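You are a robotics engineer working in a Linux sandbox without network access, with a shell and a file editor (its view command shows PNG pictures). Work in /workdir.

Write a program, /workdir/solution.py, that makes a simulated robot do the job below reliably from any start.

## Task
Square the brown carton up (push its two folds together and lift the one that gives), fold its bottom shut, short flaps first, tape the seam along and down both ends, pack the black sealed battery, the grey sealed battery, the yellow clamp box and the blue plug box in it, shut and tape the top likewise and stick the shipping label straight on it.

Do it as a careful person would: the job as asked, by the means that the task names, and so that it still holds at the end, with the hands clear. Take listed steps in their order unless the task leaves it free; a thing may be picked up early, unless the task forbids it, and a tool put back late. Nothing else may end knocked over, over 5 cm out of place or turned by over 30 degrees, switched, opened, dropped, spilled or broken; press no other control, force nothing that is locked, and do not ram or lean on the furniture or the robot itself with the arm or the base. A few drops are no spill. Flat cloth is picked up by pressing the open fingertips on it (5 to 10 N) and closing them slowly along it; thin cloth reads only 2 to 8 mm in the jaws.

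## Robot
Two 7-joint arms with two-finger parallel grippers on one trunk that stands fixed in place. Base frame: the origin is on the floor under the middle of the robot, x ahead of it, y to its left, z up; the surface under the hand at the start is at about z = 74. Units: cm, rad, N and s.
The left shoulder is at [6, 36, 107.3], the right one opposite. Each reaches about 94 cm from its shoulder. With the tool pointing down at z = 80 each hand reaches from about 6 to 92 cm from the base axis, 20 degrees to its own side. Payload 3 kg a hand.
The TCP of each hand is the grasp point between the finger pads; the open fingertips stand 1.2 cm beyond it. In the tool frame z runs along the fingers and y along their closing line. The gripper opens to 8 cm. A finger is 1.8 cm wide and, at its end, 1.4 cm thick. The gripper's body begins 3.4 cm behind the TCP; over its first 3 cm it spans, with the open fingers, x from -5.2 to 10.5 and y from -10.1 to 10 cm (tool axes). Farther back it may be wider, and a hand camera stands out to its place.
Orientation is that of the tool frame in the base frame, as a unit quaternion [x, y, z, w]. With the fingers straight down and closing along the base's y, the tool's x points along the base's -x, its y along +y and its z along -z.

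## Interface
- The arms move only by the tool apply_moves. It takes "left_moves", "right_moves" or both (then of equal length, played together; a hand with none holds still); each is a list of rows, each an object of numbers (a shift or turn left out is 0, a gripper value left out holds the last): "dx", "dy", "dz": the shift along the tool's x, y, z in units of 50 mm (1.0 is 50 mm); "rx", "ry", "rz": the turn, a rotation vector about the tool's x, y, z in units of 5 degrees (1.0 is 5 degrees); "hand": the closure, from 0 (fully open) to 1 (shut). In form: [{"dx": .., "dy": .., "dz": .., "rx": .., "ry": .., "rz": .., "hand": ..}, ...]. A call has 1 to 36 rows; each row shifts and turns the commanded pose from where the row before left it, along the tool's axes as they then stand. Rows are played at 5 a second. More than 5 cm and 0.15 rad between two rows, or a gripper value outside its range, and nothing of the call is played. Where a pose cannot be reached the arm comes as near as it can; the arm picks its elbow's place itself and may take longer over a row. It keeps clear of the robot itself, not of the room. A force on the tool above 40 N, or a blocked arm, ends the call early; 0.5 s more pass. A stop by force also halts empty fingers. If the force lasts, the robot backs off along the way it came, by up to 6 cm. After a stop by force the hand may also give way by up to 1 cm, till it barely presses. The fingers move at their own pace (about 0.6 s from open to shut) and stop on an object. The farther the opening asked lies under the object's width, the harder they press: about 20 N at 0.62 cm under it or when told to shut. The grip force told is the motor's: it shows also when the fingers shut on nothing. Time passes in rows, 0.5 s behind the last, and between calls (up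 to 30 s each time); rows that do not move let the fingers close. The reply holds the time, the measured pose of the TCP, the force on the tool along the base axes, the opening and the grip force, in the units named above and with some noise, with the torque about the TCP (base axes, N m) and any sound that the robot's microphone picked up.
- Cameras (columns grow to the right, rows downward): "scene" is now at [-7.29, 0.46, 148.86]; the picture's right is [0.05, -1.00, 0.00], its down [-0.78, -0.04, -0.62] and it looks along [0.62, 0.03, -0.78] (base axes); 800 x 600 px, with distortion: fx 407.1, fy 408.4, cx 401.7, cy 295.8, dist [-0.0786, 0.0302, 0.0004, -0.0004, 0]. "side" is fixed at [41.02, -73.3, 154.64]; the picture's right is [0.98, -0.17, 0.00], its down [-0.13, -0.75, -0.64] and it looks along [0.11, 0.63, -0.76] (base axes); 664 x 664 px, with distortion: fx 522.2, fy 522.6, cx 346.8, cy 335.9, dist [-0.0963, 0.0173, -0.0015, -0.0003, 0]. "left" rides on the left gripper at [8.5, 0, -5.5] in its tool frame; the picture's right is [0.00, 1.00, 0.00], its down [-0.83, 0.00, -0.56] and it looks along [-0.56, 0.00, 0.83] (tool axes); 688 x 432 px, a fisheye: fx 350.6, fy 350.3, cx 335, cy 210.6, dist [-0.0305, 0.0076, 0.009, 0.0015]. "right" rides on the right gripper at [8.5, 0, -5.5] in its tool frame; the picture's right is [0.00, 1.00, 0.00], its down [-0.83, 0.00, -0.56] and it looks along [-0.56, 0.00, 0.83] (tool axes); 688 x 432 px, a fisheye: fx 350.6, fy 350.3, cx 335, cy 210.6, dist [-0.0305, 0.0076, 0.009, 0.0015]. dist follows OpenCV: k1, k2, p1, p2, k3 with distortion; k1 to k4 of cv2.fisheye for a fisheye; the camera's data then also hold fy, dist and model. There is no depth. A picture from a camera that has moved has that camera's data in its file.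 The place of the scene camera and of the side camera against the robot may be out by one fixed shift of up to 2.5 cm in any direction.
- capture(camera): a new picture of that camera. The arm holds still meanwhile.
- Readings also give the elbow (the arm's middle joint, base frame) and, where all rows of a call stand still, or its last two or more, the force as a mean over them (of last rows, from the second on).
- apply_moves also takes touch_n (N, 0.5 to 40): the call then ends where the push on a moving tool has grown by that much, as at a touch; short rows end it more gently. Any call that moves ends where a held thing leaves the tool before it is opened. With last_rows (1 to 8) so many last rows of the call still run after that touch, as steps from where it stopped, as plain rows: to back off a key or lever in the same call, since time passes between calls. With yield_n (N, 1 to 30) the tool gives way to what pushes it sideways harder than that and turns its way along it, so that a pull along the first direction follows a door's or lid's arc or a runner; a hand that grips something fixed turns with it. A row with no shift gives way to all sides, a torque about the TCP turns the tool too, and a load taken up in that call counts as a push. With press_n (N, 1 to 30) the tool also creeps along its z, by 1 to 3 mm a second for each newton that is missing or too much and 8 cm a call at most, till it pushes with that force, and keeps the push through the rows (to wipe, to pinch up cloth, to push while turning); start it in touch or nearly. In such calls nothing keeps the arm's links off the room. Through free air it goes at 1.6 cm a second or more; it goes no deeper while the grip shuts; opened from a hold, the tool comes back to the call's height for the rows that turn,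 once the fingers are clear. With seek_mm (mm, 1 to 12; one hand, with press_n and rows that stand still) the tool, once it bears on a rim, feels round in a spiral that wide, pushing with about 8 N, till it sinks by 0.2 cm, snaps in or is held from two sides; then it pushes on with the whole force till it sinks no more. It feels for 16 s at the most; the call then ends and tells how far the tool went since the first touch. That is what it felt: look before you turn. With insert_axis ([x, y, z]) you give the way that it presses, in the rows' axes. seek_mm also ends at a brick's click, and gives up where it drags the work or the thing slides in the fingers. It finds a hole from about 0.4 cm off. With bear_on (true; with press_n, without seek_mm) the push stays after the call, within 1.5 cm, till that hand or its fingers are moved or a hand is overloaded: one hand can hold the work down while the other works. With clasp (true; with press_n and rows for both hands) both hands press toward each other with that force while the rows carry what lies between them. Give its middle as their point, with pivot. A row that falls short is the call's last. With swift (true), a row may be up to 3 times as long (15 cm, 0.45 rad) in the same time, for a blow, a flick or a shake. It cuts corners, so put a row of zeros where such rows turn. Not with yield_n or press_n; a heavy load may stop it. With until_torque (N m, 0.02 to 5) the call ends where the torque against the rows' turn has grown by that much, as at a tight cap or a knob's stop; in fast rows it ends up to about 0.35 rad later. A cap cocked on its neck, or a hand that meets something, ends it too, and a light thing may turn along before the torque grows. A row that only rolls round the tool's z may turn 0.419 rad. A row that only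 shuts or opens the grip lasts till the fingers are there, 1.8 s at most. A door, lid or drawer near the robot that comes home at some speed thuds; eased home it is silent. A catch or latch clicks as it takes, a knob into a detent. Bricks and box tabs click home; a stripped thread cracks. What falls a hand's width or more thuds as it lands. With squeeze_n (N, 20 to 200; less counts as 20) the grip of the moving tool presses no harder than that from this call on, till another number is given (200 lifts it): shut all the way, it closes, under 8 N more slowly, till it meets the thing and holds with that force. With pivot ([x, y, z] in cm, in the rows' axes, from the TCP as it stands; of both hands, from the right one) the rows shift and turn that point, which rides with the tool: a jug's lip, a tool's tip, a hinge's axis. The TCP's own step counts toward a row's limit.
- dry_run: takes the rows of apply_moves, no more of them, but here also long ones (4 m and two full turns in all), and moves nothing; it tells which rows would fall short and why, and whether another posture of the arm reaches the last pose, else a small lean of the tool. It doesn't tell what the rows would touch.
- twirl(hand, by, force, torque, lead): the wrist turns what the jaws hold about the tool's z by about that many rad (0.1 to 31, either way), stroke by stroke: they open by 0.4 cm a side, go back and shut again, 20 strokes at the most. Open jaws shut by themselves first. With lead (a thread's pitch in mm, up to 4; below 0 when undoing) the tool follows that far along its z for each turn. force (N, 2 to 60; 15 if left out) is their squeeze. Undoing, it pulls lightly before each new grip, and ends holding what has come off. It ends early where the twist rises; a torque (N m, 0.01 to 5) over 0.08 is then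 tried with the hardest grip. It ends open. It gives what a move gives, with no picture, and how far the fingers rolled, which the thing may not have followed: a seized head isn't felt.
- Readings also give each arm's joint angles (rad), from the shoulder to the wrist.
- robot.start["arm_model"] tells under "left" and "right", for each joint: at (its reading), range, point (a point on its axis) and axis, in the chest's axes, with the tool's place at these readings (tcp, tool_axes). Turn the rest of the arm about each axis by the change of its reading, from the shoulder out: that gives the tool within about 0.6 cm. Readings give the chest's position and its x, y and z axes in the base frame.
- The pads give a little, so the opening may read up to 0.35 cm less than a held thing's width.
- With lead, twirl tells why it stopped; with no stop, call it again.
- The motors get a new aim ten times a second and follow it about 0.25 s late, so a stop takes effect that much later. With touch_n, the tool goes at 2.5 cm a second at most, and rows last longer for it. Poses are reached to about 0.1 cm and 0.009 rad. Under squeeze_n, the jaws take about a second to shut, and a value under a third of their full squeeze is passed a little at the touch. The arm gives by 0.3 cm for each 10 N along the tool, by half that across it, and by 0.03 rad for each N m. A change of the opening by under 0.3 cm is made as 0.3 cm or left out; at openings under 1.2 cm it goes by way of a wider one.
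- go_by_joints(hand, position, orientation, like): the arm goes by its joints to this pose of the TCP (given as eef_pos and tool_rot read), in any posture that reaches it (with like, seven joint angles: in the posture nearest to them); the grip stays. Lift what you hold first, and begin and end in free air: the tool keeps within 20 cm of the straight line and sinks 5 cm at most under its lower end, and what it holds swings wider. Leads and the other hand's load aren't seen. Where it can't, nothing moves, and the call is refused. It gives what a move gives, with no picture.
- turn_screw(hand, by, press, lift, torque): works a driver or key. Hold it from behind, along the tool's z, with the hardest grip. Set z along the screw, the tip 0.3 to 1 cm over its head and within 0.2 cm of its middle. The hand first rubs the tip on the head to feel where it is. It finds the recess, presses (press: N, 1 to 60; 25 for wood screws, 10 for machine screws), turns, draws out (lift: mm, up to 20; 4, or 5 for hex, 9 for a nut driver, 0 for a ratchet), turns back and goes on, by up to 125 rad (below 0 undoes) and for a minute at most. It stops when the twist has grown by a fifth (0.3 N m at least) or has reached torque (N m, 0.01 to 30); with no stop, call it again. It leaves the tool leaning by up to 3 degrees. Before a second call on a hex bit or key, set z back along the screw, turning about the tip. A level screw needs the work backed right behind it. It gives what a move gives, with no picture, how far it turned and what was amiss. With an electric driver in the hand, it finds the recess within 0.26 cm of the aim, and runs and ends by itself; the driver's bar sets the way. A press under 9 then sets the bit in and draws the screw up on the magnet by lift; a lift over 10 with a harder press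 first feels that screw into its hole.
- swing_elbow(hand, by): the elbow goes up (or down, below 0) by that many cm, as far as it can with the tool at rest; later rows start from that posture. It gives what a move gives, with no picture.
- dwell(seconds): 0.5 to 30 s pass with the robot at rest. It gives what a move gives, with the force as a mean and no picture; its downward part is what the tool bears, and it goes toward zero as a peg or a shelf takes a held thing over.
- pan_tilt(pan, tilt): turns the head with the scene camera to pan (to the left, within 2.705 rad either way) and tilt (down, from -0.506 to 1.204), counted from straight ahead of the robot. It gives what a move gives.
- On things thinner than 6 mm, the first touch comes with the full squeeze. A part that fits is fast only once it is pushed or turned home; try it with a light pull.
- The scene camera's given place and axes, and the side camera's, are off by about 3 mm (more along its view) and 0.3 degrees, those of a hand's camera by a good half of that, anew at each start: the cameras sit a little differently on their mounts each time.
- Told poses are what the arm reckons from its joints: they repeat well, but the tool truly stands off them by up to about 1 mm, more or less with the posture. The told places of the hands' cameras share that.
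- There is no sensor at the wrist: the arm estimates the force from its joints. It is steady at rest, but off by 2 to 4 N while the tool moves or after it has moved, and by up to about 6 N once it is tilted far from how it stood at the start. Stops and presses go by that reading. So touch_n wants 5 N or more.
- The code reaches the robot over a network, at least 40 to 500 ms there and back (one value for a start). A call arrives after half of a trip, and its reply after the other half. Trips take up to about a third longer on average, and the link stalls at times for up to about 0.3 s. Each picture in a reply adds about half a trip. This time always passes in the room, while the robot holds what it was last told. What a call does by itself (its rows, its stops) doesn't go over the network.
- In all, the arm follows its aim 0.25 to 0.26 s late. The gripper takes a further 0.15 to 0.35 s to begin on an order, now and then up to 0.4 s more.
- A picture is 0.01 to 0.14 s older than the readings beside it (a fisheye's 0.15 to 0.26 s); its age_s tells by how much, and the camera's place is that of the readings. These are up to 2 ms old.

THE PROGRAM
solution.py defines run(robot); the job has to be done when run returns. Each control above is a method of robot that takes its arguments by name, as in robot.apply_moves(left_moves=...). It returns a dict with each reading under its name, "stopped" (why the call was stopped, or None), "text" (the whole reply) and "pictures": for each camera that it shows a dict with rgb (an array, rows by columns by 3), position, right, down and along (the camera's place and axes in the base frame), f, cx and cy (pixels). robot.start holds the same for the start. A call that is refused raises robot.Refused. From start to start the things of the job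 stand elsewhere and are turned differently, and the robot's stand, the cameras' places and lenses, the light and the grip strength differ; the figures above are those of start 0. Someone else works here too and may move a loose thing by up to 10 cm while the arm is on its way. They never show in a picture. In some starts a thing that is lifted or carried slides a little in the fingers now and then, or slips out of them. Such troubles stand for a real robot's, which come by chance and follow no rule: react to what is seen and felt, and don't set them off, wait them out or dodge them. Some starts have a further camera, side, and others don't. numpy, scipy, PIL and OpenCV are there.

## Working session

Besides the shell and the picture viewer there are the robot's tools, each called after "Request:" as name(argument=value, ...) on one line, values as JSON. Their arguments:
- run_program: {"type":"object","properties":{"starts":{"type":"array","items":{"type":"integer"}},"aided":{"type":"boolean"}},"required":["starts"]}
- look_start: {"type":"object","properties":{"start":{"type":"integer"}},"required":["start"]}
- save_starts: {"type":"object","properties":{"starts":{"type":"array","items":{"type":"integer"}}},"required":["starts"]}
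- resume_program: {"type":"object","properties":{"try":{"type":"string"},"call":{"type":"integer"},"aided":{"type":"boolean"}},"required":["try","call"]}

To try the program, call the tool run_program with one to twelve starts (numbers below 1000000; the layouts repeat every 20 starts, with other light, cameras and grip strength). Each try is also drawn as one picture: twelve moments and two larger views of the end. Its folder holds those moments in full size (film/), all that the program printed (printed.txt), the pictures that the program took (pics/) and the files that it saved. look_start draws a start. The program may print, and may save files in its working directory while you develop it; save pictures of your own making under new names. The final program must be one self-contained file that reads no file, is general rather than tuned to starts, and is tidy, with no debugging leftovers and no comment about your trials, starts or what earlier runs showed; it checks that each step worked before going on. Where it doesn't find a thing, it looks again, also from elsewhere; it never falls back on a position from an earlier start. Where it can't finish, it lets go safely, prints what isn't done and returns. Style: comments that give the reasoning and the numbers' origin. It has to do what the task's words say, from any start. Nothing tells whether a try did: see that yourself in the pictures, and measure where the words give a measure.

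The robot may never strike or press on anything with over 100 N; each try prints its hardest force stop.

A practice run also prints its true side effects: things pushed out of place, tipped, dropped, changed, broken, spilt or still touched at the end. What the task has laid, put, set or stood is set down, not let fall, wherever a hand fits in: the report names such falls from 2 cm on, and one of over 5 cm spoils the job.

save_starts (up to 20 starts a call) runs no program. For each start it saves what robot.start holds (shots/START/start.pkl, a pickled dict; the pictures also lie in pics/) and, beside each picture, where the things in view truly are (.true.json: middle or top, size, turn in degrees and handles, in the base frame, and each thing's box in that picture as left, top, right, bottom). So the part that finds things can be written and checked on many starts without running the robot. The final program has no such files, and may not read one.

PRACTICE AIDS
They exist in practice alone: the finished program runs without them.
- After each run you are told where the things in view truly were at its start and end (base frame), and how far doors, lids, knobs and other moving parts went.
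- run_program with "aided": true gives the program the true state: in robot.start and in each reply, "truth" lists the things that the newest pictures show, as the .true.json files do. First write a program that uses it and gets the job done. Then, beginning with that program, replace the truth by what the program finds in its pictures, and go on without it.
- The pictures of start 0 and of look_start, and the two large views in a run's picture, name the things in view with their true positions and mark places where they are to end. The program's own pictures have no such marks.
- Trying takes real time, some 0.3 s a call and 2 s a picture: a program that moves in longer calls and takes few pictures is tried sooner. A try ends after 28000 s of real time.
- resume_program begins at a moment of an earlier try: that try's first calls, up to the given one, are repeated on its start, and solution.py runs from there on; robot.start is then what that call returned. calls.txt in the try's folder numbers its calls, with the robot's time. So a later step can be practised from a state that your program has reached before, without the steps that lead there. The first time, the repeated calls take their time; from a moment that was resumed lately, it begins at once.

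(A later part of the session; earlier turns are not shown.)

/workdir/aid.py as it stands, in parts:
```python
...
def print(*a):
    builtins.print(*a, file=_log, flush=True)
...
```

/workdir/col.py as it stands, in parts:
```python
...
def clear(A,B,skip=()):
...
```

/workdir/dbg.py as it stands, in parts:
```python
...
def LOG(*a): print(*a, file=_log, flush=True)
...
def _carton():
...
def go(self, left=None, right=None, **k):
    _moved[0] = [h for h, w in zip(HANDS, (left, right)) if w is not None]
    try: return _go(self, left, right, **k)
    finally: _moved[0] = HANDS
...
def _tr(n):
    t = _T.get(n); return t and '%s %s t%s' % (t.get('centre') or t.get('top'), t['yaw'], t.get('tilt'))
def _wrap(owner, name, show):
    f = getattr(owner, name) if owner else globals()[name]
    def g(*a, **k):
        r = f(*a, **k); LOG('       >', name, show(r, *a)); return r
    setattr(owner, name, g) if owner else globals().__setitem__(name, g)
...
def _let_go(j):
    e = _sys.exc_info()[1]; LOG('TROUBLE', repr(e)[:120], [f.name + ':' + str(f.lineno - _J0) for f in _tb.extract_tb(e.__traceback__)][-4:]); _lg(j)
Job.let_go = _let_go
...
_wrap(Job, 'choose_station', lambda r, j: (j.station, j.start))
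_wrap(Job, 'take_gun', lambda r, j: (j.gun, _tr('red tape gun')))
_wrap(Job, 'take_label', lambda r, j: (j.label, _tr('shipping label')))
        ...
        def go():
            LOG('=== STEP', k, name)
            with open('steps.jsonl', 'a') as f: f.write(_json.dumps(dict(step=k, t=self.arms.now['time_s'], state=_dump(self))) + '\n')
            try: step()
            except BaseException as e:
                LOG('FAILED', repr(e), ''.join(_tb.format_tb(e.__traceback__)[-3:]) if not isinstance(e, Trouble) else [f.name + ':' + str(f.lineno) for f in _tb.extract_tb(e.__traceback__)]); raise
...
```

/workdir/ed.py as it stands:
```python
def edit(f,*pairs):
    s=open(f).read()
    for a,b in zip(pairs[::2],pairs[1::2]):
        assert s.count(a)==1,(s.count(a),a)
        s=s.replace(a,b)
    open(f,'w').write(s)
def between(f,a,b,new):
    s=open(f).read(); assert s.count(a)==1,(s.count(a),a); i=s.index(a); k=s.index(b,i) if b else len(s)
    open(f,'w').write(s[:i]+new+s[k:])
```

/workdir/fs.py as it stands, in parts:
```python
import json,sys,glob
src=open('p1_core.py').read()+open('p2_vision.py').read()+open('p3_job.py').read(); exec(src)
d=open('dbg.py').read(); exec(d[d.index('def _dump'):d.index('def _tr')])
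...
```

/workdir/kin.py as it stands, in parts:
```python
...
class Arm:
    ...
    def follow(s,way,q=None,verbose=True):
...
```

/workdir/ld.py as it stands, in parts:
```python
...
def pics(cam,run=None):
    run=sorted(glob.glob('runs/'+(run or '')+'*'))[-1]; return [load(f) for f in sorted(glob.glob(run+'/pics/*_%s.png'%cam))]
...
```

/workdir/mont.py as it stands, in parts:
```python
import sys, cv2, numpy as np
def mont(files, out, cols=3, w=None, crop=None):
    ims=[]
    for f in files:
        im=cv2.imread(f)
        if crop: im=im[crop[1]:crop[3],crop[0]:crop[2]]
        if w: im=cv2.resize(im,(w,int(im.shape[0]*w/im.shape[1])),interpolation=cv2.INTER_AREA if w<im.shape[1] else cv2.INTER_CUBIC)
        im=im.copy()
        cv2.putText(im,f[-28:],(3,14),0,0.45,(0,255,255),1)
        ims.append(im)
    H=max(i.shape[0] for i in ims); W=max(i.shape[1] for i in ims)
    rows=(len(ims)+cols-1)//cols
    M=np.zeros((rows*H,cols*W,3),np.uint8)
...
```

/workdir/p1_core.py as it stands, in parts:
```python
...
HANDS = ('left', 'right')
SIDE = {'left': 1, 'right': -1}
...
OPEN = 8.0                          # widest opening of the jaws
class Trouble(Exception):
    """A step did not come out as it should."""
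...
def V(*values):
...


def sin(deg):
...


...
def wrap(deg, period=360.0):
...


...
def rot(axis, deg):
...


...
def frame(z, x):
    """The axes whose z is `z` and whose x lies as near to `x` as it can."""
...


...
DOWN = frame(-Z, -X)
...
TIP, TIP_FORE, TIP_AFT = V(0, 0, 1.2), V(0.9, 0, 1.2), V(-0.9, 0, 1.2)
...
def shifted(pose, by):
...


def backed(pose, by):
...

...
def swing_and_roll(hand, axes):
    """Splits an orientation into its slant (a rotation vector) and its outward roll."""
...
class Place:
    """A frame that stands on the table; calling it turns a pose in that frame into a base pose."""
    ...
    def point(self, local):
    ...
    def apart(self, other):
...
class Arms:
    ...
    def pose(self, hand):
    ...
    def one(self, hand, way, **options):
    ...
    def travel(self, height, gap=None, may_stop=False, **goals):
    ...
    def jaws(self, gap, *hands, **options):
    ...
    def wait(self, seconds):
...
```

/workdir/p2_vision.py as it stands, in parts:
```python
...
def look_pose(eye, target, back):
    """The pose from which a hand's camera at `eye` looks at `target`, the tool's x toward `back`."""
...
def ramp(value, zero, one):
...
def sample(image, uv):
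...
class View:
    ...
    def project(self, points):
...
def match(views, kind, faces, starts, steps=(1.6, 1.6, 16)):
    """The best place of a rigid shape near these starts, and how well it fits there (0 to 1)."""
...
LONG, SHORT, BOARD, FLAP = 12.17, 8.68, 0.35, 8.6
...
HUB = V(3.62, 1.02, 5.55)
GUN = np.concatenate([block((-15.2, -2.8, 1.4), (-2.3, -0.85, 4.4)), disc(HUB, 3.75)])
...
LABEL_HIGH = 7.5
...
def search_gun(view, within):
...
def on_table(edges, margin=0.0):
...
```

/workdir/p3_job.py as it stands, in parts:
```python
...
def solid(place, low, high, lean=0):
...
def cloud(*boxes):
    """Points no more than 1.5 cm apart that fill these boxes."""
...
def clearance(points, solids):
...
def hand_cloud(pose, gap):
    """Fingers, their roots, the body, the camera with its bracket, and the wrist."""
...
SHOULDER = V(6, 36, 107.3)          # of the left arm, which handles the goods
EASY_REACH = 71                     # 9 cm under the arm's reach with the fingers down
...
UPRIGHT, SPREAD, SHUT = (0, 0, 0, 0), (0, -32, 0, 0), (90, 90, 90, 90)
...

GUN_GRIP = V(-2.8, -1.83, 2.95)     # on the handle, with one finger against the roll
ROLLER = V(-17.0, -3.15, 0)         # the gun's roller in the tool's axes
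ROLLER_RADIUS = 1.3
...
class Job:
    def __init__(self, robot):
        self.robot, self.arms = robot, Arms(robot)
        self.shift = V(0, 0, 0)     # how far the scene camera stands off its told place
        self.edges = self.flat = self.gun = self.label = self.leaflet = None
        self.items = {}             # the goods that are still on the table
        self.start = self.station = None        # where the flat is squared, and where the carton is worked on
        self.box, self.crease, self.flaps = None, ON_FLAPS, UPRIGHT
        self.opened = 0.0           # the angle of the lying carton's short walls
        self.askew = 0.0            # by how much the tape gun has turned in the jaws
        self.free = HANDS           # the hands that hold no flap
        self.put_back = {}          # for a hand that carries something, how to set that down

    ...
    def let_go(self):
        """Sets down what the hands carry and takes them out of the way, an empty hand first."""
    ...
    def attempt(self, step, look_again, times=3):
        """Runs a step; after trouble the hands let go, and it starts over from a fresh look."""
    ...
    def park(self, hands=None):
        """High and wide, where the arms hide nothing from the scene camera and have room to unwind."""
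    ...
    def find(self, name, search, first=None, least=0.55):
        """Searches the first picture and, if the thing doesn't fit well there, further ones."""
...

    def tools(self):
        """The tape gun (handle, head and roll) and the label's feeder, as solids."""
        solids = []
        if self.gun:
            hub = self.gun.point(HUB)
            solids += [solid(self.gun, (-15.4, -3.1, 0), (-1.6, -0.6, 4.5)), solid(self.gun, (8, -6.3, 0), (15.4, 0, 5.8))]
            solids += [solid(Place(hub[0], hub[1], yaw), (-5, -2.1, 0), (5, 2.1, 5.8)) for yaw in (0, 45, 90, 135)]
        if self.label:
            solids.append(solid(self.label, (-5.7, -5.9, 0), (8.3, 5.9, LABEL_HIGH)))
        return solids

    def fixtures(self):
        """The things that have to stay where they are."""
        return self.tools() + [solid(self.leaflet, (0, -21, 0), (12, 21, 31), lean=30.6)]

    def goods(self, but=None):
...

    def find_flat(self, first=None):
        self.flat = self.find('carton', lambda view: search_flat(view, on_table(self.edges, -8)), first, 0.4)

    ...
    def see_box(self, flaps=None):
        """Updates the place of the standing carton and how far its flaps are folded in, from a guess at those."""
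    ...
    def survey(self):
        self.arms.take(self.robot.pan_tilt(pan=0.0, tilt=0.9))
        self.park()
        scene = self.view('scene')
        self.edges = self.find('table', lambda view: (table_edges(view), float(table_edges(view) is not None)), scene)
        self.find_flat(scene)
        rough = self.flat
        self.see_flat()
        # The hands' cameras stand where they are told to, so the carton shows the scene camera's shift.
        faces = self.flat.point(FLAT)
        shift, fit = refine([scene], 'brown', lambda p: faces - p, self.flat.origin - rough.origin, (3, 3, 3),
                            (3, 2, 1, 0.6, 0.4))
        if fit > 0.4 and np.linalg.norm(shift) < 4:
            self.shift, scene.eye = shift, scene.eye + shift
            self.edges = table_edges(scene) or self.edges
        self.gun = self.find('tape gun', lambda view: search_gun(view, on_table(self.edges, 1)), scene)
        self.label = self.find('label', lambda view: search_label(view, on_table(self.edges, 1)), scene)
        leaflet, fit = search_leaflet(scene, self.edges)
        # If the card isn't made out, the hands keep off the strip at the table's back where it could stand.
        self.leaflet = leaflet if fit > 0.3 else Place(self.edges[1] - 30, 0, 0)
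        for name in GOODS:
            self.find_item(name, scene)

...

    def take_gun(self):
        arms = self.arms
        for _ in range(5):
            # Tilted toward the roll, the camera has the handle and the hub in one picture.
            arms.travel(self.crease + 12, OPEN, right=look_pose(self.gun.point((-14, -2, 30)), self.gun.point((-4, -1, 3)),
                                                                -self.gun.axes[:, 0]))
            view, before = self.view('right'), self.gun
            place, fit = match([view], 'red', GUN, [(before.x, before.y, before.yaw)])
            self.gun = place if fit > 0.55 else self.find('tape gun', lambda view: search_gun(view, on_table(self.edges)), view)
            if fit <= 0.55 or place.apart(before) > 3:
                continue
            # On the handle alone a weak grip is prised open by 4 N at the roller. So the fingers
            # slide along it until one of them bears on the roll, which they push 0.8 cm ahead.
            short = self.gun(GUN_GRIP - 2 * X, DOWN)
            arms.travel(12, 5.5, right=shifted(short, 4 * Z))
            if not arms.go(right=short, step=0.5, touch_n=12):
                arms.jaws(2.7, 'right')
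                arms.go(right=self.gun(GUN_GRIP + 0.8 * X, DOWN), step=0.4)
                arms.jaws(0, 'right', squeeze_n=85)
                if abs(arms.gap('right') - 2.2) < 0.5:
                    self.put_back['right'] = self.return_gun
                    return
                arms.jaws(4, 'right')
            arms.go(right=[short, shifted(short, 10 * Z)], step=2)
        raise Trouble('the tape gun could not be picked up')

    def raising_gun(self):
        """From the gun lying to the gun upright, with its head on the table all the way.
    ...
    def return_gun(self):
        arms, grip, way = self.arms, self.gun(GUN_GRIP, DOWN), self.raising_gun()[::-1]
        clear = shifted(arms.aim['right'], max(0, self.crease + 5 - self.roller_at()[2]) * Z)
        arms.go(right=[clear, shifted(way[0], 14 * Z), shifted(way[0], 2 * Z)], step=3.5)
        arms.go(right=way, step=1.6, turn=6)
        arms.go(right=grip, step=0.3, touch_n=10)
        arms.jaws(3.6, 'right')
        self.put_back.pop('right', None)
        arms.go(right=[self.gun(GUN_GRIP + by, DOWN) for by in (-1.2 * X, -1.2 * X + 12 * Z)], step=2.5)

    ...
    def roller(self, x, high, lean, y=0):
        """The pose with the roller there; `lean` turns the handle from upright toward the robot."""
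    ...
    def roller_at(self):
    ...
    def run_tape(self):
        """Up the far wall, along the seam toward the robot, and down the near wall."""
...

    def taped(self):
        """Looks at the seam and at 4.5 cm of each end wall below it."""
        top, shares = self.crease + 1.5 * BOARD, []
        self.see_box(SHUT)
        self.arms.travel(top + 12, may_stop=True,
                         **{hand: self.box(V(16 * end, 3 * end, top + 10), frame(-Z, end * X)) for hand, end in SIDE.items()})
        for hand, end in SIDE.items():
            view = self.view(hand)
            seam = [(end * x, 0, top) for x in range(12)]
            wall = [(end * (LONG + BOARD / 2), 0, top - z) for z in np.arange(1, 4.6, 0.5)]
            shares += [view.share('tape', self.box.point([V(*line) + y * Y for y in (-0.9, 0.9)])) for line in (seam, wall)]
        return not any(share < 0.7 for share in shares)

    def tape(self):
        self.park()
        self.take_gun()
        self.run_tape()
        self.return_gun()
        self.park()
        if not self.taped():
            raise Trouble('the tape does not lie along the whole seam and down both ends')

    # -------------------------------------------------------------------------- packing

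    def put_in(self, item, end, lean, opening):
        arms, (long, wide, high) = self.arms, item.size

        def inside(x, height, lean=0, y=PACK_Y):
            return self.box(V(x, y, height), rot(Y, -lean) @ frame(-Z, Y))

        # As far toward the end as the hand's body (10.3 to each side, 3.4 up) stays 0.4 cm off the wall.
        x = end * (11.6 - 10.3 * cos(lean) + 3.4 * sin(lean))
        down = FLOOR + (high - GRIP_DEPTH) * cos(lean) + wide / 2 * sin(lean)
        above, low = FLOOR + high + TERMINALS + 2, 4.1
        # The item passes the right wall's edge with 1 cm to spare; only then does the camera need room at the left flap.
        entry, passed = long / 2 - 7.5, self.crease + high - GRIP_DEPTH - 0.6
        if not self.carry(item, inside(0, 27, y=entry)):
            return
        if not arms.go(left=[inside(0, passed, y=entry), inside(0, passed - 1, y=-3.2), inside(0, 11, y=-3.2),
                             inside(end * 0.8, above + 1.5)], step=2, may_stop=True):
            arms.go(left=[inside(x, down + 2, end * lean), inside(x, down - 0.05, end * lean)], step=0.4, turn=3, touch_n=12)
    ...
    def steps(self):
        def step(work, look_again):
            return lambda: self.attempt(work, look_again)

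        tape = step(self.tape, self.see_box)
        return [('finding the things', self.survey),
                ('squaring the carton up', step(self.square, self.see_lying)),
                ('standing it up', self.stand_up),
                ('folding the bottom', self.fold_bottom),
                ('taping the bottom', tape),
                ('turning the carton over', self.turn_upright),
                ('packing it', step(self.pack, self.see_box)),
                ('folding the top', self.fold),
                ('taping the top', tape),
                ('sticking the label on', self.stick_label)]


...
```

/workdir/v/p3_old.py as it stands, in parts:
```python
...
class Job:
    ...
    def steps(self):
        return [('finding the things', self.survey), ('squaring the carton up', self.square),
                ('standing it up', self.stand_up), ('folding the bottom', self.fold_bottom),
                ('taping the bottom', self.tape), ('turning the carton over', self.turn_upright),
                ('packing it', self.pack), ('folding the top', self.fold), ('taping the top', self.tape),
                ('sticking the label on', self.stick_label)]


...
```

```bash
cd /workdir && grep -B1 -A2 "out of rea" runs/075_start9/log.txt | cut -c1-260 | head -20; grep -B4 "out of rea" runs/075_start11/log.txt | cut -c1-300 | head -12; grep "take_gun (" runs/075_start8/log.txt; grep -E "return_gun" runs/075_start8/log.txt | cut -c1-150
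```

```text
 918.1 run_tape:823 R[29.0,7.9,98.5] F[0,-0,0] g2.2/20N B[51.5,8.1,74.8]/0 Gh[-0.2,0.0,0.2]/3/t91 w=88 J[-0.7,1.7,1.3,2.8,-0.3,-0.6,0.6] rip  right hand orow 6 (row 6: joint 2, 6 at its end (1 is at the shoulder); short by 0.8 cm and 0.017 rad)
TROUBLE Trouble('a pose is out of reach') ['tape:858', 'run_tape:823', 'go:1066', 'go:-534']
 919.0 let_go:92 L[49.9,14.0,86.0] F[-2,9,12] g8.0 R[29.0,7.9,98.5] F[0,-0,1] g2.2/21N B[51.5,8.1,74.8]/0 w=88  
 920.5 let_go:93 L[49.7,17.5,90.3] F[2,1,-2] g8.0   
--
1025.9 run_tape:823 R[28.9,7.7,98.6] F[1,-1,1] g2.2/21N B[51.6,8.1,74.8]/0 Gh[-0.2,-0.1,0.1]/3/t91 w=88 J[-0.7,1.7,1.3,2.8,-0.3,-0.6,0.6] rip  right hand orow 6 (row 6: joint 2, 6 at its end (1 is at the shoulder); short by 0.8 cm and 0.017 rad)
FAILED Trouble('a pose is out of reach') ['go:1908', '<lambda>:1780', 'attempt:873', 'tape:1627', 'run_tape:1592', 'go:1835', 'go:235']
TROUBLE Trouble('a pose is out of reach') ['tape:858', 'run_tape:823', 'go:1066', 'go:-534']
1026.8 let_go:92 L[49.9,13.9,85.9] F[-2,6,13] g8.0 R[28.9,7.7,98.6] F[1,-2,1] g2.2/20N B[51.6,8.1,74.8]/0 w=88  
1028.4 let_go:93 L[49.8,17.4,90.3] F[3,2,-1] g8.0   
 121.0 watch:129 PIC ['right']
       > see_flat ((43.5, 6.7, -92.7 deg), None)
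       > choose_station ((52.0, 7.0, 0.0 deg), (52.0, 18.0, -90.0 deg))
 127.2 drag:442 L[43.8,15.8,79.1] F[3,0,4] g8.0 R[43.2,-4.3,77.2] F[-1,-0,-1] g8.0 B[39.2,7.0,82.8]/-93 w=2 J[1.4,0.4,-0.7,2.5,0.9,0.4,-1.7][0.8,0.4,-0.0,2.4,0.1,0.3,-0.9]   left hand ourow 12 (row 12: the arm would meet the other arm; short by 1.9 cm and 0.0 rad)
TROUBLE Trouble('a pose is out of reach') ['drag:442', 'travel:-518', 'go:1066', 'go:-534']
       > take_gun ((58.3, -41.0, 11.2 deg), '[59.0, -40.8, 76.9] 12.0 t0')
       > take_gun ((58.2, -41.3, 10.9 deg), '[58.9, -41.1, 76.9] 12.0 t0')
 426.1 return_gun:732 R[67.1,-39.0,95.0] F[1,-1,-4] g2.2/42N B[52.3,7.1,92.1]/-179 Gh[0.1,-0.1,0.1]/-1/t90 w=88  
 433.9 return_gun:733 R[56.0,-43.4,77.5] F[-2,-1,-3] g2.2/41N B[52.3,7.1,92.1]/-179 Gh[-0.0,0.0,0.0]/23/t2 w=88  
 434.9 return_gun:733 R[56.0,-43.4,77.5] F[0,1,-4] g2.2/41N B[52.3,7.1,92.1]/-179 Gh[-0.0,0.0,0.0]/12/t2 w=88  
 436.0 return_gun:734 R[56.0,-43.4,77.0] F[2,-0,-2] g2.2/41N B[52.3,7.1,92.1]/-179 Gh[-0.0,-0.0,0.1]/12/t0 w=88  
 437.0 return_gun:735 L[49.9,29.0,101.6] F[-2,-1,-1] g8.0 R[56.0,-43.4,76.9] F[0,0,-1] g3.6 B[52.3,7.1,92.1]/-179 G[58.4,-41.1,76.9]/12/t0 w=88  
 438.8 return_gun:737 R[54.7,-43.6,88.8] F[1,-0,0] g3.6   
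 850.8 return_gun:732 R[66.8,-39.4,95.2] F[2,-1,-6] g2.2/42N B[51.7,6.9,74.8]/1 Gh[0.0,-0.1,0.1]/2/t91 w=88  
 858.7 return_gun:733 R[55.6,-43.6,77.7] F[1,1,-3] g2.2/41N B[51.7,6.9,74.8]/1 Gh[-0.0,-0.0,0.1]/22/t3 w=88  
 859.6 return_gun:733 R[55.6,-43.7,77.7] F[0,-0,-4] g2.2/42N B[51.7,6.9,74.8]/1 Gh[-0.1,-0.0,0.1]/11/t3 w=88  
 860.8 return_gun:734 R[55.7,-43.6,77.1] F[-1,1,-1] g2.2/41N B[51.7,6.9,74.8]/1 Gh[-0.0,0.0,0.1]/11/t1 w=88  
 861.9 return_gun:735 L[49.7,28.7,93.5] F[-2,0,-3] g8.0 R[55.7,-43.6,77.0] F[1,-0,-0] g3.6 B[51.7,6.9,74.8]/1 G[58.2,-41.3,76.9]/11/t0 w=88  
 864.5 return_gun:737 R[54.6,-43.7,89.0] F[1,0,-1] g3.6   
```

```bash
cd /workdir && ls runs/075_start9/pics/*.png | sort -V | tail -12 | tr '\n' ' '; grep PIC runs/075_start9/log.txt | tail -12; cat kin.py | head -60
```

```text
runs/075_start9/pics/377_right.png runs/075_start9/pics/380_right.png runs/075_start9/pics/398_left.png runs/075_start9/pics/399_right.png runs/075_start9/pics/402_right.png runs/075_start9/pics/404_scene.png runs/075_start9/pics/406_right.png runs/075_start9/pics/416_right.png runs/075_start9/pics/456_left.png runs/075_start9/pics/457_right.png runs/075_start9/pics/460_right.png runs/075_start9/pics/470_right.png  786.4 watch:129 PIC ['right']
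 792.0 take_gun:691 PIC ['right']
 833.5 watch:129 PIC ['left']
 833.5 watch:129 PIC ['right']
 839.1 take_gun:691 PIC ['right']
 842.1 look_aroun:134 PIC ['scene']
 846.5 take_gun:691 PIC ['right']
 870.7 handle_ang:741 PIC ['right']
 949.5 watch:129 PIC ['left']
 949.5 watch:129 PIC ['right']
 956.7 take_gun:691 PIC ['right']
 980.5 handle_ang:741 PIC ['right']
import pickle, numpy as np, math
from base import *
from scipy.optimize import least_squares
S0=pickle.load(open('/workdir/shots/0/start.pkl','rb'))
CH=np.array(S0['chest position'])
def rod(a,t):
    K=np.array([[0,-a[2],a[1]],[a[2],0,-a[0]],[-a[1],a[0],0]]); return np.eye(3)+math.sin(t)*K+(1-math.cos(t))*K@K
class Arm:
    def __init__(s,h):
        m=S0['arm_model'][h]; s.at=np.array(m['at']); s.rng=np.array(m['range']); s.pt=np.array(m['point'])+CH
        s.ax=np.array([unit(a) for a in m['axis']]); s.tcp=np.array(m['tcp'])+CH; s.T=Rot.from_matrix(np.array(m['tool_axes']).T).as_matrix()
    def fk(s,q):
        R=np.eye(3); t=np.zeros(3); P=[]; A=[]
        for i in range(7):
            P.append(R@s.pt[i]+t); A.append(R@s.ax[i])
            Q=rod(s.ax[i],q[i]-s.at[i]); t=t+R@(s.pt[i]-Q@s.pt[i]); R=R@Q
        return R@s.tcp+t, R@s.T, np.array(P), np.array(A)
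    def margin(s,q): return np.minimum(q-s.rng[:,0], s.rng[:,1]-q)
    def step(s,q,p,R,n=8):
        for _ in range(n):
            a,B,P,A=s.fk(q); e=np.r_[(p-a)/30, Rot.from_matrix(R@B.T).as_rotvec()]
            J=np.vstack([np.cross(A,a-P).T/30, A.T]); Ji=J.T@np.linalg.inv(J@J.T+1e-4*np.eye(6))
            lo=np.maximum(0,0.6-(q-s.rng[:,0])); hi=np.maximum(0,0.6-(s.rng[:,1]-q))
            g=(lo-hi)*0.3+0.004*(s.at-q)
            dq=Ji@e+(np.eye(7)-Ji@J)@g; dq*=min(1,0.3/np.abs(dq).max())
            q=np.clip(q+dq,s.rng[:,0],s.rng[:,1])
        a,B,P,A=s.fk(q)
        return q, np.linalg.norm(p-a), math.degrees(Rot.from_matrix(R@B.T).magnitude())
    def follow(s,way,q=None,verbose=True):
        q=s.at.copy() if q is None else q; p,R=s.fk(q)[:2]; out=[]
        for a,B in way:
            w=Rot.from_matrix(R.T@B).as_rotvec(); n=max(1,math.ceil(np.linalg.norm(a-p)/3),math.ceil(np.linalg.norm(w)/.12)); we=wr=0; mm=9
            for k in range(1,n+1):
                q,e,r=s.step(q,p+(a-p)*k/n,R@Rot.from_rotvec(w*k/n).as_matrix()); we=max(we,e); wr=max(wr,r); mm=min(mm,s.margin(q).min())
            p,R=a,B; P=s.fk(q)[2]; out.append((we,wr,mm))
            if verbose: print(np.round(a,0),'err %.1f %.0f'%(we,wr),'q',np.round(q,2),'m%d %.2f'%(s.margin(q).argmin()+1,mm),'elb',np.round(P[3]),'wr',np.round(P[4]))
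        s.q=q; return np.array(out)
LA,RA=Arm('left'),Arm('right')
def tilt(d, t): return d*math.sin(math.radians(t)) - Z*math.cos(math.radians(t))
```

```bash
cd /workdir && cat ed.py && cat x1.py | head -30 && grep -n "def search_gun" -A6 p2_vision.py && python3 - <<'EOF'
import json,glob
for l in open('runs/075_start9/pics.jsonl'):
    p=json.loads(l)
    for t in p['truth'] or []:
        if t['name']=='red tape gun': last=t
print(last)
EOF
python3 mont.py v/a.png 2 688 runs/075_start9/pics/404_scene.png runs/075_start9/pics/406_right.png
```

```text
def edit(f,*pairs):
    s=open(f).read()
    for a,b in zip(pairs[::2],pairs[1::2]):
        assert s.count(a)==1,(s.count(a),a)
        s=s.replace(a,b)
    open(f,'w').write(s)
def between(f,a,b,new):
    s=open(f).read(); assert s.count(a)==1,(s.count(a),a); i=s.index(a); k=s.index(b,i) if b else len(s)
    open(f,'w').write(s[:i]+new+s[k:])
def experiment(j,a):
    top=j.crease+1.5*BOARD; wall=LONG+BOARD/2+ROLLER_RADIUS
    a.aim['right']=j.roller(wall+1.6,top-6,8)
    free=(V(wall+1.6,0,top-6)-j.roller_at())
    LOG('free',free)
    for x in (14.2,13.9,13.7,13.5,13.3,13.0,12.6,12.0,11.4):
        a.go(right=j.roller(x,top-6,8),step=.4); a.wait(1)
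        LOG('   x',x,'lag',np.round(V(x,0,top-6)-j.roller_at()-free,2),'T',np.round(a.pose('right')[1].T@a.torque('right'),2))
        a.go(right=j.roller(x,top-3.5,8),step=.6)
        LOG('   x',x,'lag',np.round(V(x,0,top-3.5)-j.roller_at()-free,2))
        if 'rip' in a.heard: break
        a.go(right=[j.roller(wall+1.6,top-3.5,8),j.roller(wall+1.6,top-6,8)],step=1)
423:def search_gun(view, within):
424-    found = [match([view], 'red', GUN, [(*(spot - (rot(Z, yaw) @ HUB)[:2]), yaw) for yaw in range(0, 360, 30)])
425-             for spot in spots(view, 'red', 5.6, 2, within, 2)]
426-    return max(found + [(None, 0.0)], key=lambda pair: pair[1])
427-
428-
429-def see_label(views, starts):
{'name': 'red tape gun', 'centre': [49.9, -26.8, 91.5], 'size': [30.7, 12.5, 5.8], 'yaw': 0.0, 'tilt': 90, 'foot_top_z': [75.0, 107.9], 'handles': [[43.8, -26.8, 98.7]]}
```

View /workdir/v/a.png

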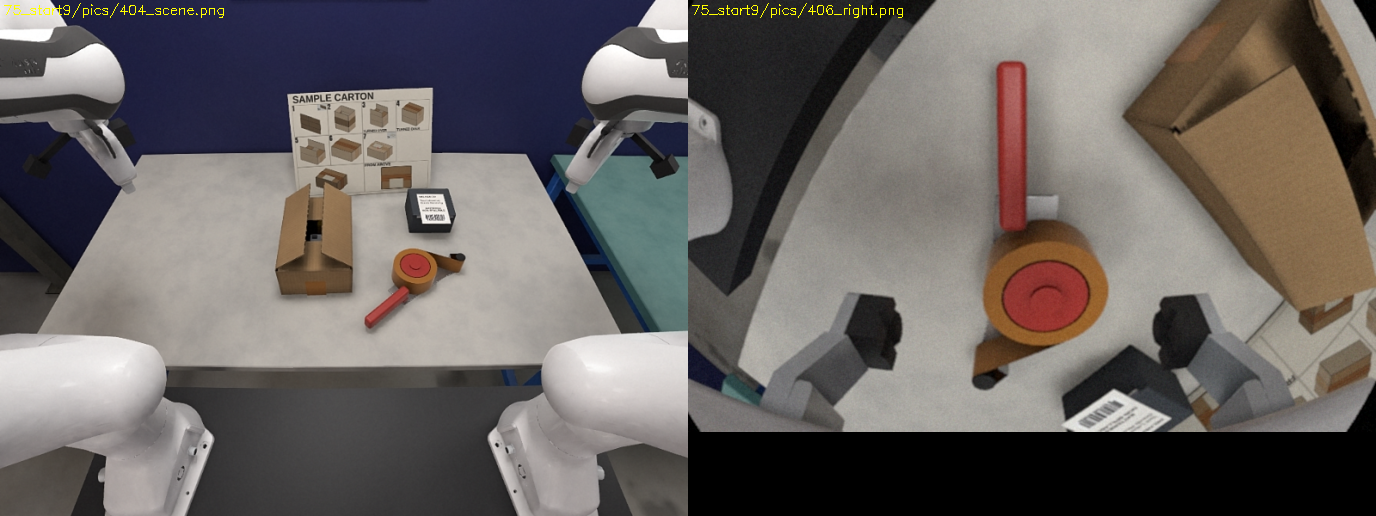

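```bash
cd /workdir && cat > /tmp/e.py <<'EOF'
from ed import *
f='p3_job.py'
edit(f,'''    def tools(self):
        """The tape gun (handle, head and roll) and the label's feeder, as solids."""
        solids = []
        if self.gun:
            hub = self.gun.point(HUB)
            solids += [solid(self.gun, (-15.4, -3.1, 0), (-1.6, -0.6, 4.5)), solid(self.gun, (8, -6.3, 0), (15.4, 0, 5.8))]
            solids += [solid(Place(hub[0], hub[1], yaw), (-5, -2.1, 0), (5, 2.1, 5.8)) for yaw in (0, 45, 90, 135)]
        if self.label:
            solids.append(solid(self.label, (-5.7, -5.9, 0), (8.3, 5.9, LABEL_HIGH)))
        return solids

    def fixtures(self):
        """The things that have to stay where they are."""
        return self.tools() + [solid(self.leaflet, (0, -21, 0), (12, 21, 31), lean=30.6)]
''','''    def tools(self, gun=True):
        """The label's feeder and the tape gun, as solids."""
        return [solid(self.label, (-5.7, -5.9, 0), (8.3, 5.9, LABEL_HIGH))] + [solid(self.gun, *part) for part in GUN_PARTS if gun]

    def fixtures(self, gun=True):
        """The things that have to stay where they are."""
        return self.tools(gun) + [solid(self.leaflet, (0, -21, 0), (12, 21, 31), lean=30.6)]
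''',
'''GUN_GRIP = V(''','''# The gun's handle, its head, and its roll as three boxes.
GUN_PARTS = (((-15.4, -3.1, 0), (-1.6, -0.6, 4.5)), ((8, -6.3, 0), (15.4, 0, 5.8)),
             *(((HUB[0] - a, HUB[1] - b, 0), (HUB[0] + a, HUB[1] + b, 5.8)) for a, b in ((5, 2.1), (3.8, 3.8), (2.1, 5))))
GUN_GRIP = V(''',
'''        self.askew = 0.0 ''','''        self.home = None            # where the tape gun lay when it was first taken
        self.askew = 0.0 ''',
'''        self.gun = self.find('tape gun', lambda view: search_gun(view, on_table(self.edges, 1)), scene)
''','''        self.find_gun(scene)
''',
'''    def find_flat(self''','''    def find_gun(self, first=None):
        self.gun = self.find('tape gun', lambda view: search_gun(view, on_table(self.edges)), first)

    def find_flat(self''')
between(f,'    def take_gun(self):','            # On the handle alone','''    def gun_route(self, others):
        """A way for the gun's roll back to its place, bowed as little as it takes to pass all else."""
        goal = Place(*self.home.point(-3 * X)[:2], self.home.yaw + 10)      # short of the label's feeder
        points, (front, _, right, _) = cloud(*GUN_PARTS)[::4], self.edges
        start, end, turn = self.gun.point(HUB), goal.point(HUB), wrap(goal.yaw - self.gun.yaw)

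        def route(bow, turn, during):
            yaws = [(t, self.gun.yaw + turn * ramp(t, *during)) for t in np.linspace(0, 1, 13)]
            return [Place(*(start * (1 - t) + end * t + bow * sin(180 * t) - rot(Z, yaw) @ HUB)[:2], yaw) for t, yaw in yaws]

        def cost(way):
            places = route(*way)[1:]
            tight = sum(max(0, 2.5 - clearance(place.point(points), others)) for place in places)
            over = sum(max(0, front + 6 - place.x, right + 6 - place.y) for place in places)
            return np.linalg.norm(way[0]) + abs(way[1]) / 10 + 20 * (tight + over)

        return route(*min(itertools.product([V(x, y, 0) for x in range(-14, 15, 7) for y in range(-14, 15, 7)],
                                            (turn, turn - math.copysign(360, turn)), ((0, 0.5), (0.25, 0.75), (0.5, 1))), key=cost))

    def slide_gun(self):
        """The open fingertips press on the roll and slide the gun toward its place, as far as they can follow."""
        arms = self.arms
        others = self.fixtures(gun=False) + self.goods() + [solid(self.box, (-12.5, -9, 0), (12.5, 9, self.crease + 4))]
        route, ways = self.gun_route(others), []
        for hand, spin, lean in itertools.product(HANDS, range(0, 360, 15), (0, 20)):
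            axes = rot(Z, spin) @ rot(Y, lean) @ DOWN

            def can(pose):
                return (-70 < swing_and_roll(hand, pose[1])[1] < 150 and clearance(hand_cloud(pose, 5), others) > 0.5
                        and np.linalg.norm(backed(pose, 24)[0] - SHOULDER * (1, SIDE[hand], 1)) < EASY_REACH + 6)

            poses = list(itertools.takewhile(can, (place(HUB, axes, TIP_FORE if lean else TIP) for place in route)))
            if len(poses) > 2:
                rolls = [swing_and_roll(hand, pose[1])[1] for pose in poses]
                ways.append((len(poses) - lean / 15 - abs(np.mean(rolls) - 40) / 100, hand, poses))
        if not ways:
            raise Trouble('the tape gun lies where no hand gets at it')
        _, hand, poses = max(ways, key=lambda way: way[0])
        arms.travel(self.crease + 12, 5, **{hand: shifted(poses[0], 2.5 * Z)})
        arms.one(hand, shifted(poses[0], -0.5 * Z), step=0.3, touch_n=10)
        pressed = min(arms.pose(hand)[0][2] - poses[0][0][2], 0.5) - 0.45       # 15 N more, by the arm's give
        arms.one(hand, [shifted(pose, pressed * Z) for pose in poses], step=1.5, turn=4, may_stop=True)
        arms.one(hand, shifted(arms.aim[hand], 3 * Z), step=1.5)

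    def see_gun(self):
        """Looks at the gun from close by. One that has fallen is first brought back to its place."""
        for _ in range(9):
            before = self.gun
            if self.home and (before.apart(self.home) > 11 or abs(wrap(before.yaw - self.home.yaw - 5)) > 25):
                self.slide_gun()
                self.find_gun()
                continue
            # Tilted toward the roll, the camera has the handle and the hub in one picture.
            self.arms.travel(self.crease + 12, OPEN, right=look_pose(before.point((-14, -2, 30)), before.point((-4, -1, 3)),
                                                                     -before.axes[:, 0]))
            self.gun, fit = match([self.view('right')], 'red', GUN, [(before.x, before.y, before.yaw)])
            if fit <= 0.55:
                self.find_gun()
            elif self.gun.apart(before) < 3:
                self.home = self.home or self.gun
                return
        raise Trouble('the tape gun could not be brought within reach')

    def take_gun(self):
        arms = self.arms
        for _ in range(3):
            self.see_gun()
''')
edit(f,'''        arms, grip, way = self.arms, self.gun(GUN_GRIP, DOWN), self.raising_gun()[::-1]
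''','''        self.gun = self.home
        arms, grip, way = self.arms, self.gun(GUN_GRIP, DOWN), self.raising_gun()[::-1]
''')
between(f,'    def taped(self):','    # -------------------------------------------------------------------------- packing','''    def taped(self):
        """Looks at the seam and at 4.5 cm of each end wall below it.

        The tape is glossy, so its own colour varies; but it is always redder than the card beside it, by 0.12 or more.
        """
        top, redder = self.crease + 1.5 * BOARD, []
        self.see_box(SHUT)
        self.arms.travel(top + 12, may_stop=True,
                         **{hand: self.box(V(16 * end, 3 * end, top + 10), frame(-Z, end * X)) for hand, end in SIDE.items()})
        for hand, end in SIDE.items():
            view = self.view(hand)
            line = V(*[(end * x, 0, top) for x in range(12)], *[(end * (LONG + BOARD / 2), 0, top - z) for z in (1.5, 2.5, 3.5, 4.5)])
            on, beside = (sample(view.red, view.project(self.box.point([line + y * Y for y in ys]))).mean(0)
                          for ys in ((-1.2, -0.6, 0.6, 1.2), (-4.4, -3.8, 3.8, 4.4)))
            redder += list(on - beside)
        return min(redder) > 0.06

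    def tape(self):
        """If the gun slips out on its way back, it is fetched, and the seam is taped again only if that is needed."""
        laid = []

        def once():
            self.park()
            if not laid:
                self.take_gun()
                self.run_tape()
                self.return_gun()
                self.park()
            if not laid and not self.taped():
                raise Trouble('the tape does not lie along the whole seam and down both ends')
            if laid:
                self.see_gun()

        def look_again():
            self.see_box()
            if min(self.flaps[:2]) > 80 and self.taped():
                laid.append(True)
            self.find_gun()

        self.attempt(once, look_again, 4)

''')
edit(f,'''        tape = step(self.tape, self.see_box)
''','',"""bottom', tape)""","""bottom', self.tape)""","""top', tape)""","""top', self.tape)""")
edit('dbg.py',"_wrap(Job, 'take_gun'","_wrap(Job, 'find_gun', lambda r, j, *a: (j.gun, _tr('red tape gun')))\n_wrap(Job, 'take_gun'")
EOF
python3 /tmp/e.py 2>&1 || PYTHONPATH=. python3 /tmp/e.py
cat > x1.py <<'EOF'
DROPS = [('far', 0.3), ('far', 0.6), ('far', 1.0), ('near', 0), ('near', 1), ('near', 2), ('near', 3), ('raise', 10), ('raise', 16)]
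def experiment(j,a):
    top=j.crease+1.5*BOARD; wall=LONG+BOARD/2+ROLLER_RADIUS
    j.home=None
    for kind,t in DROPS:
        j.park(); j.take_gun()
        way=j.raising_gun()
        a.go(right=way[:t] if kind=='raise' else way, step=1.6, turn=6)
        j.askew=0
        if kind=='far':
            w=[shifted(a.aim['right'], 14 * Z), j.roller(17, 17, 8, -24)]+([j.roller(17,17,8,-12)] if t<.5 else [j.roller(17,17,8)])+([j.roller(wall + 1.6, top - 6, 8)] if t>.9 else [])
            a.go(right=w,step=3)
        elif kind=='near':
            w=[shifted(a.aim['right'], 14 * Z), j.roller(10, 18, 8, -24), j.roller(-9, top + 7, 25, -17), j.roller(-16, top + 5, 35, -8), j.roller(-18, top + 3, 35, -4), j.roller(-17, top-5.5, 38)]
            a.go(right=w[:3+t],step=3)
        LOG('DROP',kind,t,np.round(j.roller_at(),1))
        a.jaws(4,'right'); a.wait(1.5)
        j.put_back.clear(); j.let_go(); j.view('scene'); LOG('LANDED',_tr('red tape gun'),_carton())
        j.see_box((50,50,89,89)); j.find_gun()
        j.see_gun()
EOF
sed -i "s/e = _sys.exc_info()\[1\]; LOG(/e = _sys.exc_info()[1]; e and LOG(/" dbg.py; ./mk x=x1.py 075_start7 4
```

```text
try 075_start7 call 131
```

Request:
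resume_program(try="075_start7", call=131, aided=true)

```text
start 7: the program crashed; ended at 430 s after 41 calls; force stops 0; side effects: none; picture: runs/076_start7/film.png
truly, at the start (base frame, cm): brown carton middle [36.7, 10.8, 74.2], turned -91.0 degrees; black sealed battery middle [37.2, 28.5, 76.9], turned 174.0 degrees; brown carton inside top [32.2, 10.8, 82.8], turned -91.0 degrees; grey sealed battery middle [62.3, 24.0, 76.9], turned 141.0 degrees; yellow clamp box middle [60.2, -8.7, 76.0], turned 127.0 degrees; blue plug box middle [49.2, 41.7, 76.2], turned -10.0 degrees; shipping label middle [61.0, -37.5, 81.5], turned -94.0 degrees; brown carton back top flap middle [45.8, -6.3, 75.2], turned to 0.0 degrees (shut 90.0, open 0.0); brown carton right top flap middle [45.4, -9.9, 74.5], turned to -0.0 degrees (shut 90.0, open 0.0); brown carton back wall middle [36.5, -6.2, 75.2], turned to 178.0 degrees (shut 90.0, open 0.0); brown carton right wall middle [36.4, -9.7, 74.5], turned to 2.0 degrees (shut 90.0, open 0.0); brown carton front top flap middle [46.1, 10.6, 74.2], turned to 0.0 degrees (shut 90.0, open 0.0); brown carton left top flap middle [45.7, 14.2, 74.9], turned to 0.0 degrees (shut 90.0, open 0.0); brown carton back bottom flap middle [27.1, -6.1, 75.2], turned to 0.0 degrees (shut 90.0, open 0.0); brown carton right bottom flap middle [27.4, -9.6, 74.5], turned to -0.0 degrees (shut 90.0, open 0.0); brown carton left wall middle [36.8, 14.3, 74.9], turned to 2.0 degrees (shut 90.0, open 0.0)
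truly, at the end (base frame, cm): brown carton middle [49.4, 17.1, 87.6], turned 178.0 degrees; black sealed battery middle [70.1, 42.8, 76.9], turned 90.0 degrees; brown carton inside top [49.2, 8.4, 92.1], turned 178.0 degrees; grey sealed battery middle [61.2, 48.1, 76.9], turned 180.0 degrees; yellow clamp box middle [51.2, 48.9, 76.0], turned -180.0 degrees; blue plug box middle [70.1, 32.8, 76.2], turned -90.0 degrees; shipping label middle [61.0, -37.5, 81.5], turned -94.0 degrees; brown carton front bottom flap middle [49.3, 13.6, 95.3], turned to 52.7 degrees (shut 90.0, open 0.0); brown carton right bottom flap middle [41.1, 8.5, 92.4], turned to 88.4 degrees (shut 90.0, open 0.0); label feeder middle [63.6, -37.7, 77.7], turned -94.0 degrees; brown carton right wall middle [36.8, 8.8, 87.6], turned to 88.6 degrees (shut 90.0, open 0.0); brown carton left bottom flap middle [56.8, 8.2, 92.4], turned to 88.5 degrees (shut 90.0, open 0.0); brown carton front top flap middle [49.4, 17.0, 78.3], turned to 1.2 degrees (shut 90.0, open 0.0); brown carton back bottom flap middle [48.6, 3.1, 95.4], turned to 50.8 degrees (shut 90.0, open 0.0); brown carton left wall middle [61.1, 8.0, 87.6], turned to 88.6 degrees (shut 90.0, open 0.0)
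truly, parts that move: brown carton back top flap turns from 90 (shut) to 0 (open) degrees: 0 at the start, -0.3 to 3 on the way, 1.2 at the end; brown carton right top flap turns from 90 (shut) to 0 (open) degrees: -0 at the start, -0 to -0 on the way, -0 at the end; brown carton back wall turns from 90 (shut) to 0 (open) degrees: 178 at the start, 45.9 to 178 on the way, 91.4 at the end; brown carton right wall turns from 90 (shut) to 0 (open) degrees: 2 at the start, 2 to 134.1 on the way, 88.6 at the end; brown carton front top flap turns from 90 (shut) to 0 (open) degrees: 0 at the start, -0.2 to 2.6 on the way, 1.2 at the end; brown carton left top flap turns from 90 (shut) to 0 (open) degrees: 0 at the start, 0 to 0.6 on the way, 0.6 at the end; brown carton back bottom flap turns from 90 (shut) to 0 (open) degrees: 0 at the start, -63.4 to 88.6 on the way, 50.8 at the end; brown carton right bottom flap turns from 90 (shut) to 0 (open) degrees: -0 at the start, -0 to 117.1 on the way, 88.4 at the end
Traceback (most recent call last):
  File "solution.py", line 2014, in run
    j=Job(robot); _job[0]=j; vars(j).update(_load(RESUME["state"])); experiment(j,j.arms)
                                                                     ~~~~~~~~~~^^^^^^^^^^
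  File "solution.py", line 2010, in experiment
    j.see_box((50,50,89,89)); j.find_gun()
                              ~~~~~~~~~~^^
  File "solution.py", line 1949, in g
    r = f(*a, **k); LOG('       >', name, show(r, *a)); return r
  File "solution.py", line 951, in find_gun
    self.gun = self.find('tape gun', lambda view: search_gun(view, on_table(self.edges)), first)
               ~~~~~~~~~^^^^^^^^^^^^^^^^^^^^^^^^^^^^^^^^^^^^^^^^^^^^^^^^^^^^^^^^^^^^^^^^^^^^^^^^
  File "solution.py", line 924, in find
    raise Trouble('the %s was not found' % name)
<run_path>.Trouble: the tape gun was not found
```

```bash
cd /workdir && ./lq 076 150 | grep -E "DROP|LANDED|find_gun|slide_gun|TROU|!!|take_gun \("
```

```text
       > take_gun ((39.5, -45.6, 32.1 deg), '[40.2, -45.2, 76.9] 33.0 t0')
DROP far 0.3 [ 17.1 -12.   16.9]
LANDED None B[49.2,8.4,92.1]/178
```

```bash
cd /workdir && ./lq 076 150 | awk '/DROP/{f=1} f' | head -20; python3 mont.py v/a.png 3 460 $(ls runs/076_start7/pics/*.png | sort -V | tail -9)
```

```text
DROP far 0.3 [ 17.1 -12.   16.9]
 378.5 experiment:1239 R[68.8,-4.9,108.2] F[2,-2,4] g4.0 G[74.0,-11.3,81.9]/172/t93 w=88 thud
 380.8 experiment:1239 R[68.8,-4.9,108.2] F[2,-2,4] g4.0 G[74.1,-11.0,81.8]/171/t90 w=88
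 381.8 let_go:96 R[68.8,-4.9,108.2] F[2,-2,4] g4.0 w=88
 383.2 let_go:97
 384.9 park:121
 386.3 let_go:96 R[68.8,-4.9,108.2] F[2,-2,4] g6.5
 387.9 let_go:97 R[68.8,-10.8,108.2] F[3,-1,3] g6.5
 393.1 park:121 R[42.0,-42.0,110.0] F[1,-0,-0] g8.0
 393.1 experiment:1240 PIC ['scene']
LANDED None B[49.2,8.4,92.1]/178
 396.4 watch:131 L[44.1,24.7,114.3] F[-1,4,0] g8.0 R[44.1,-10.4,114.5] F[-1,-1,0] g8.0 w=88
 396.4 watch:133 PIC ['left']
 396.4 watch:133 PIC ['right']
       > refine [48.9  8.6 -1.9 -0.2 53.6 50.9 89.  89. ] fit 0.89
       > see_box ((48.9, 8.6, -1.9 deg), array([54., 51., 89., 89.]), 'w=88')
 400.4 park:121 R[42.0,-42.1,109.9] F[0,-1,0] g8.0
 400.4 look_aroun:138 PIC ['scene']
 403.4 look_aroun:141 L[51.6,29.9,112.4] F[0,3,-1] g8.0
 403.4 look_aroun:142 PIC ['left']
```

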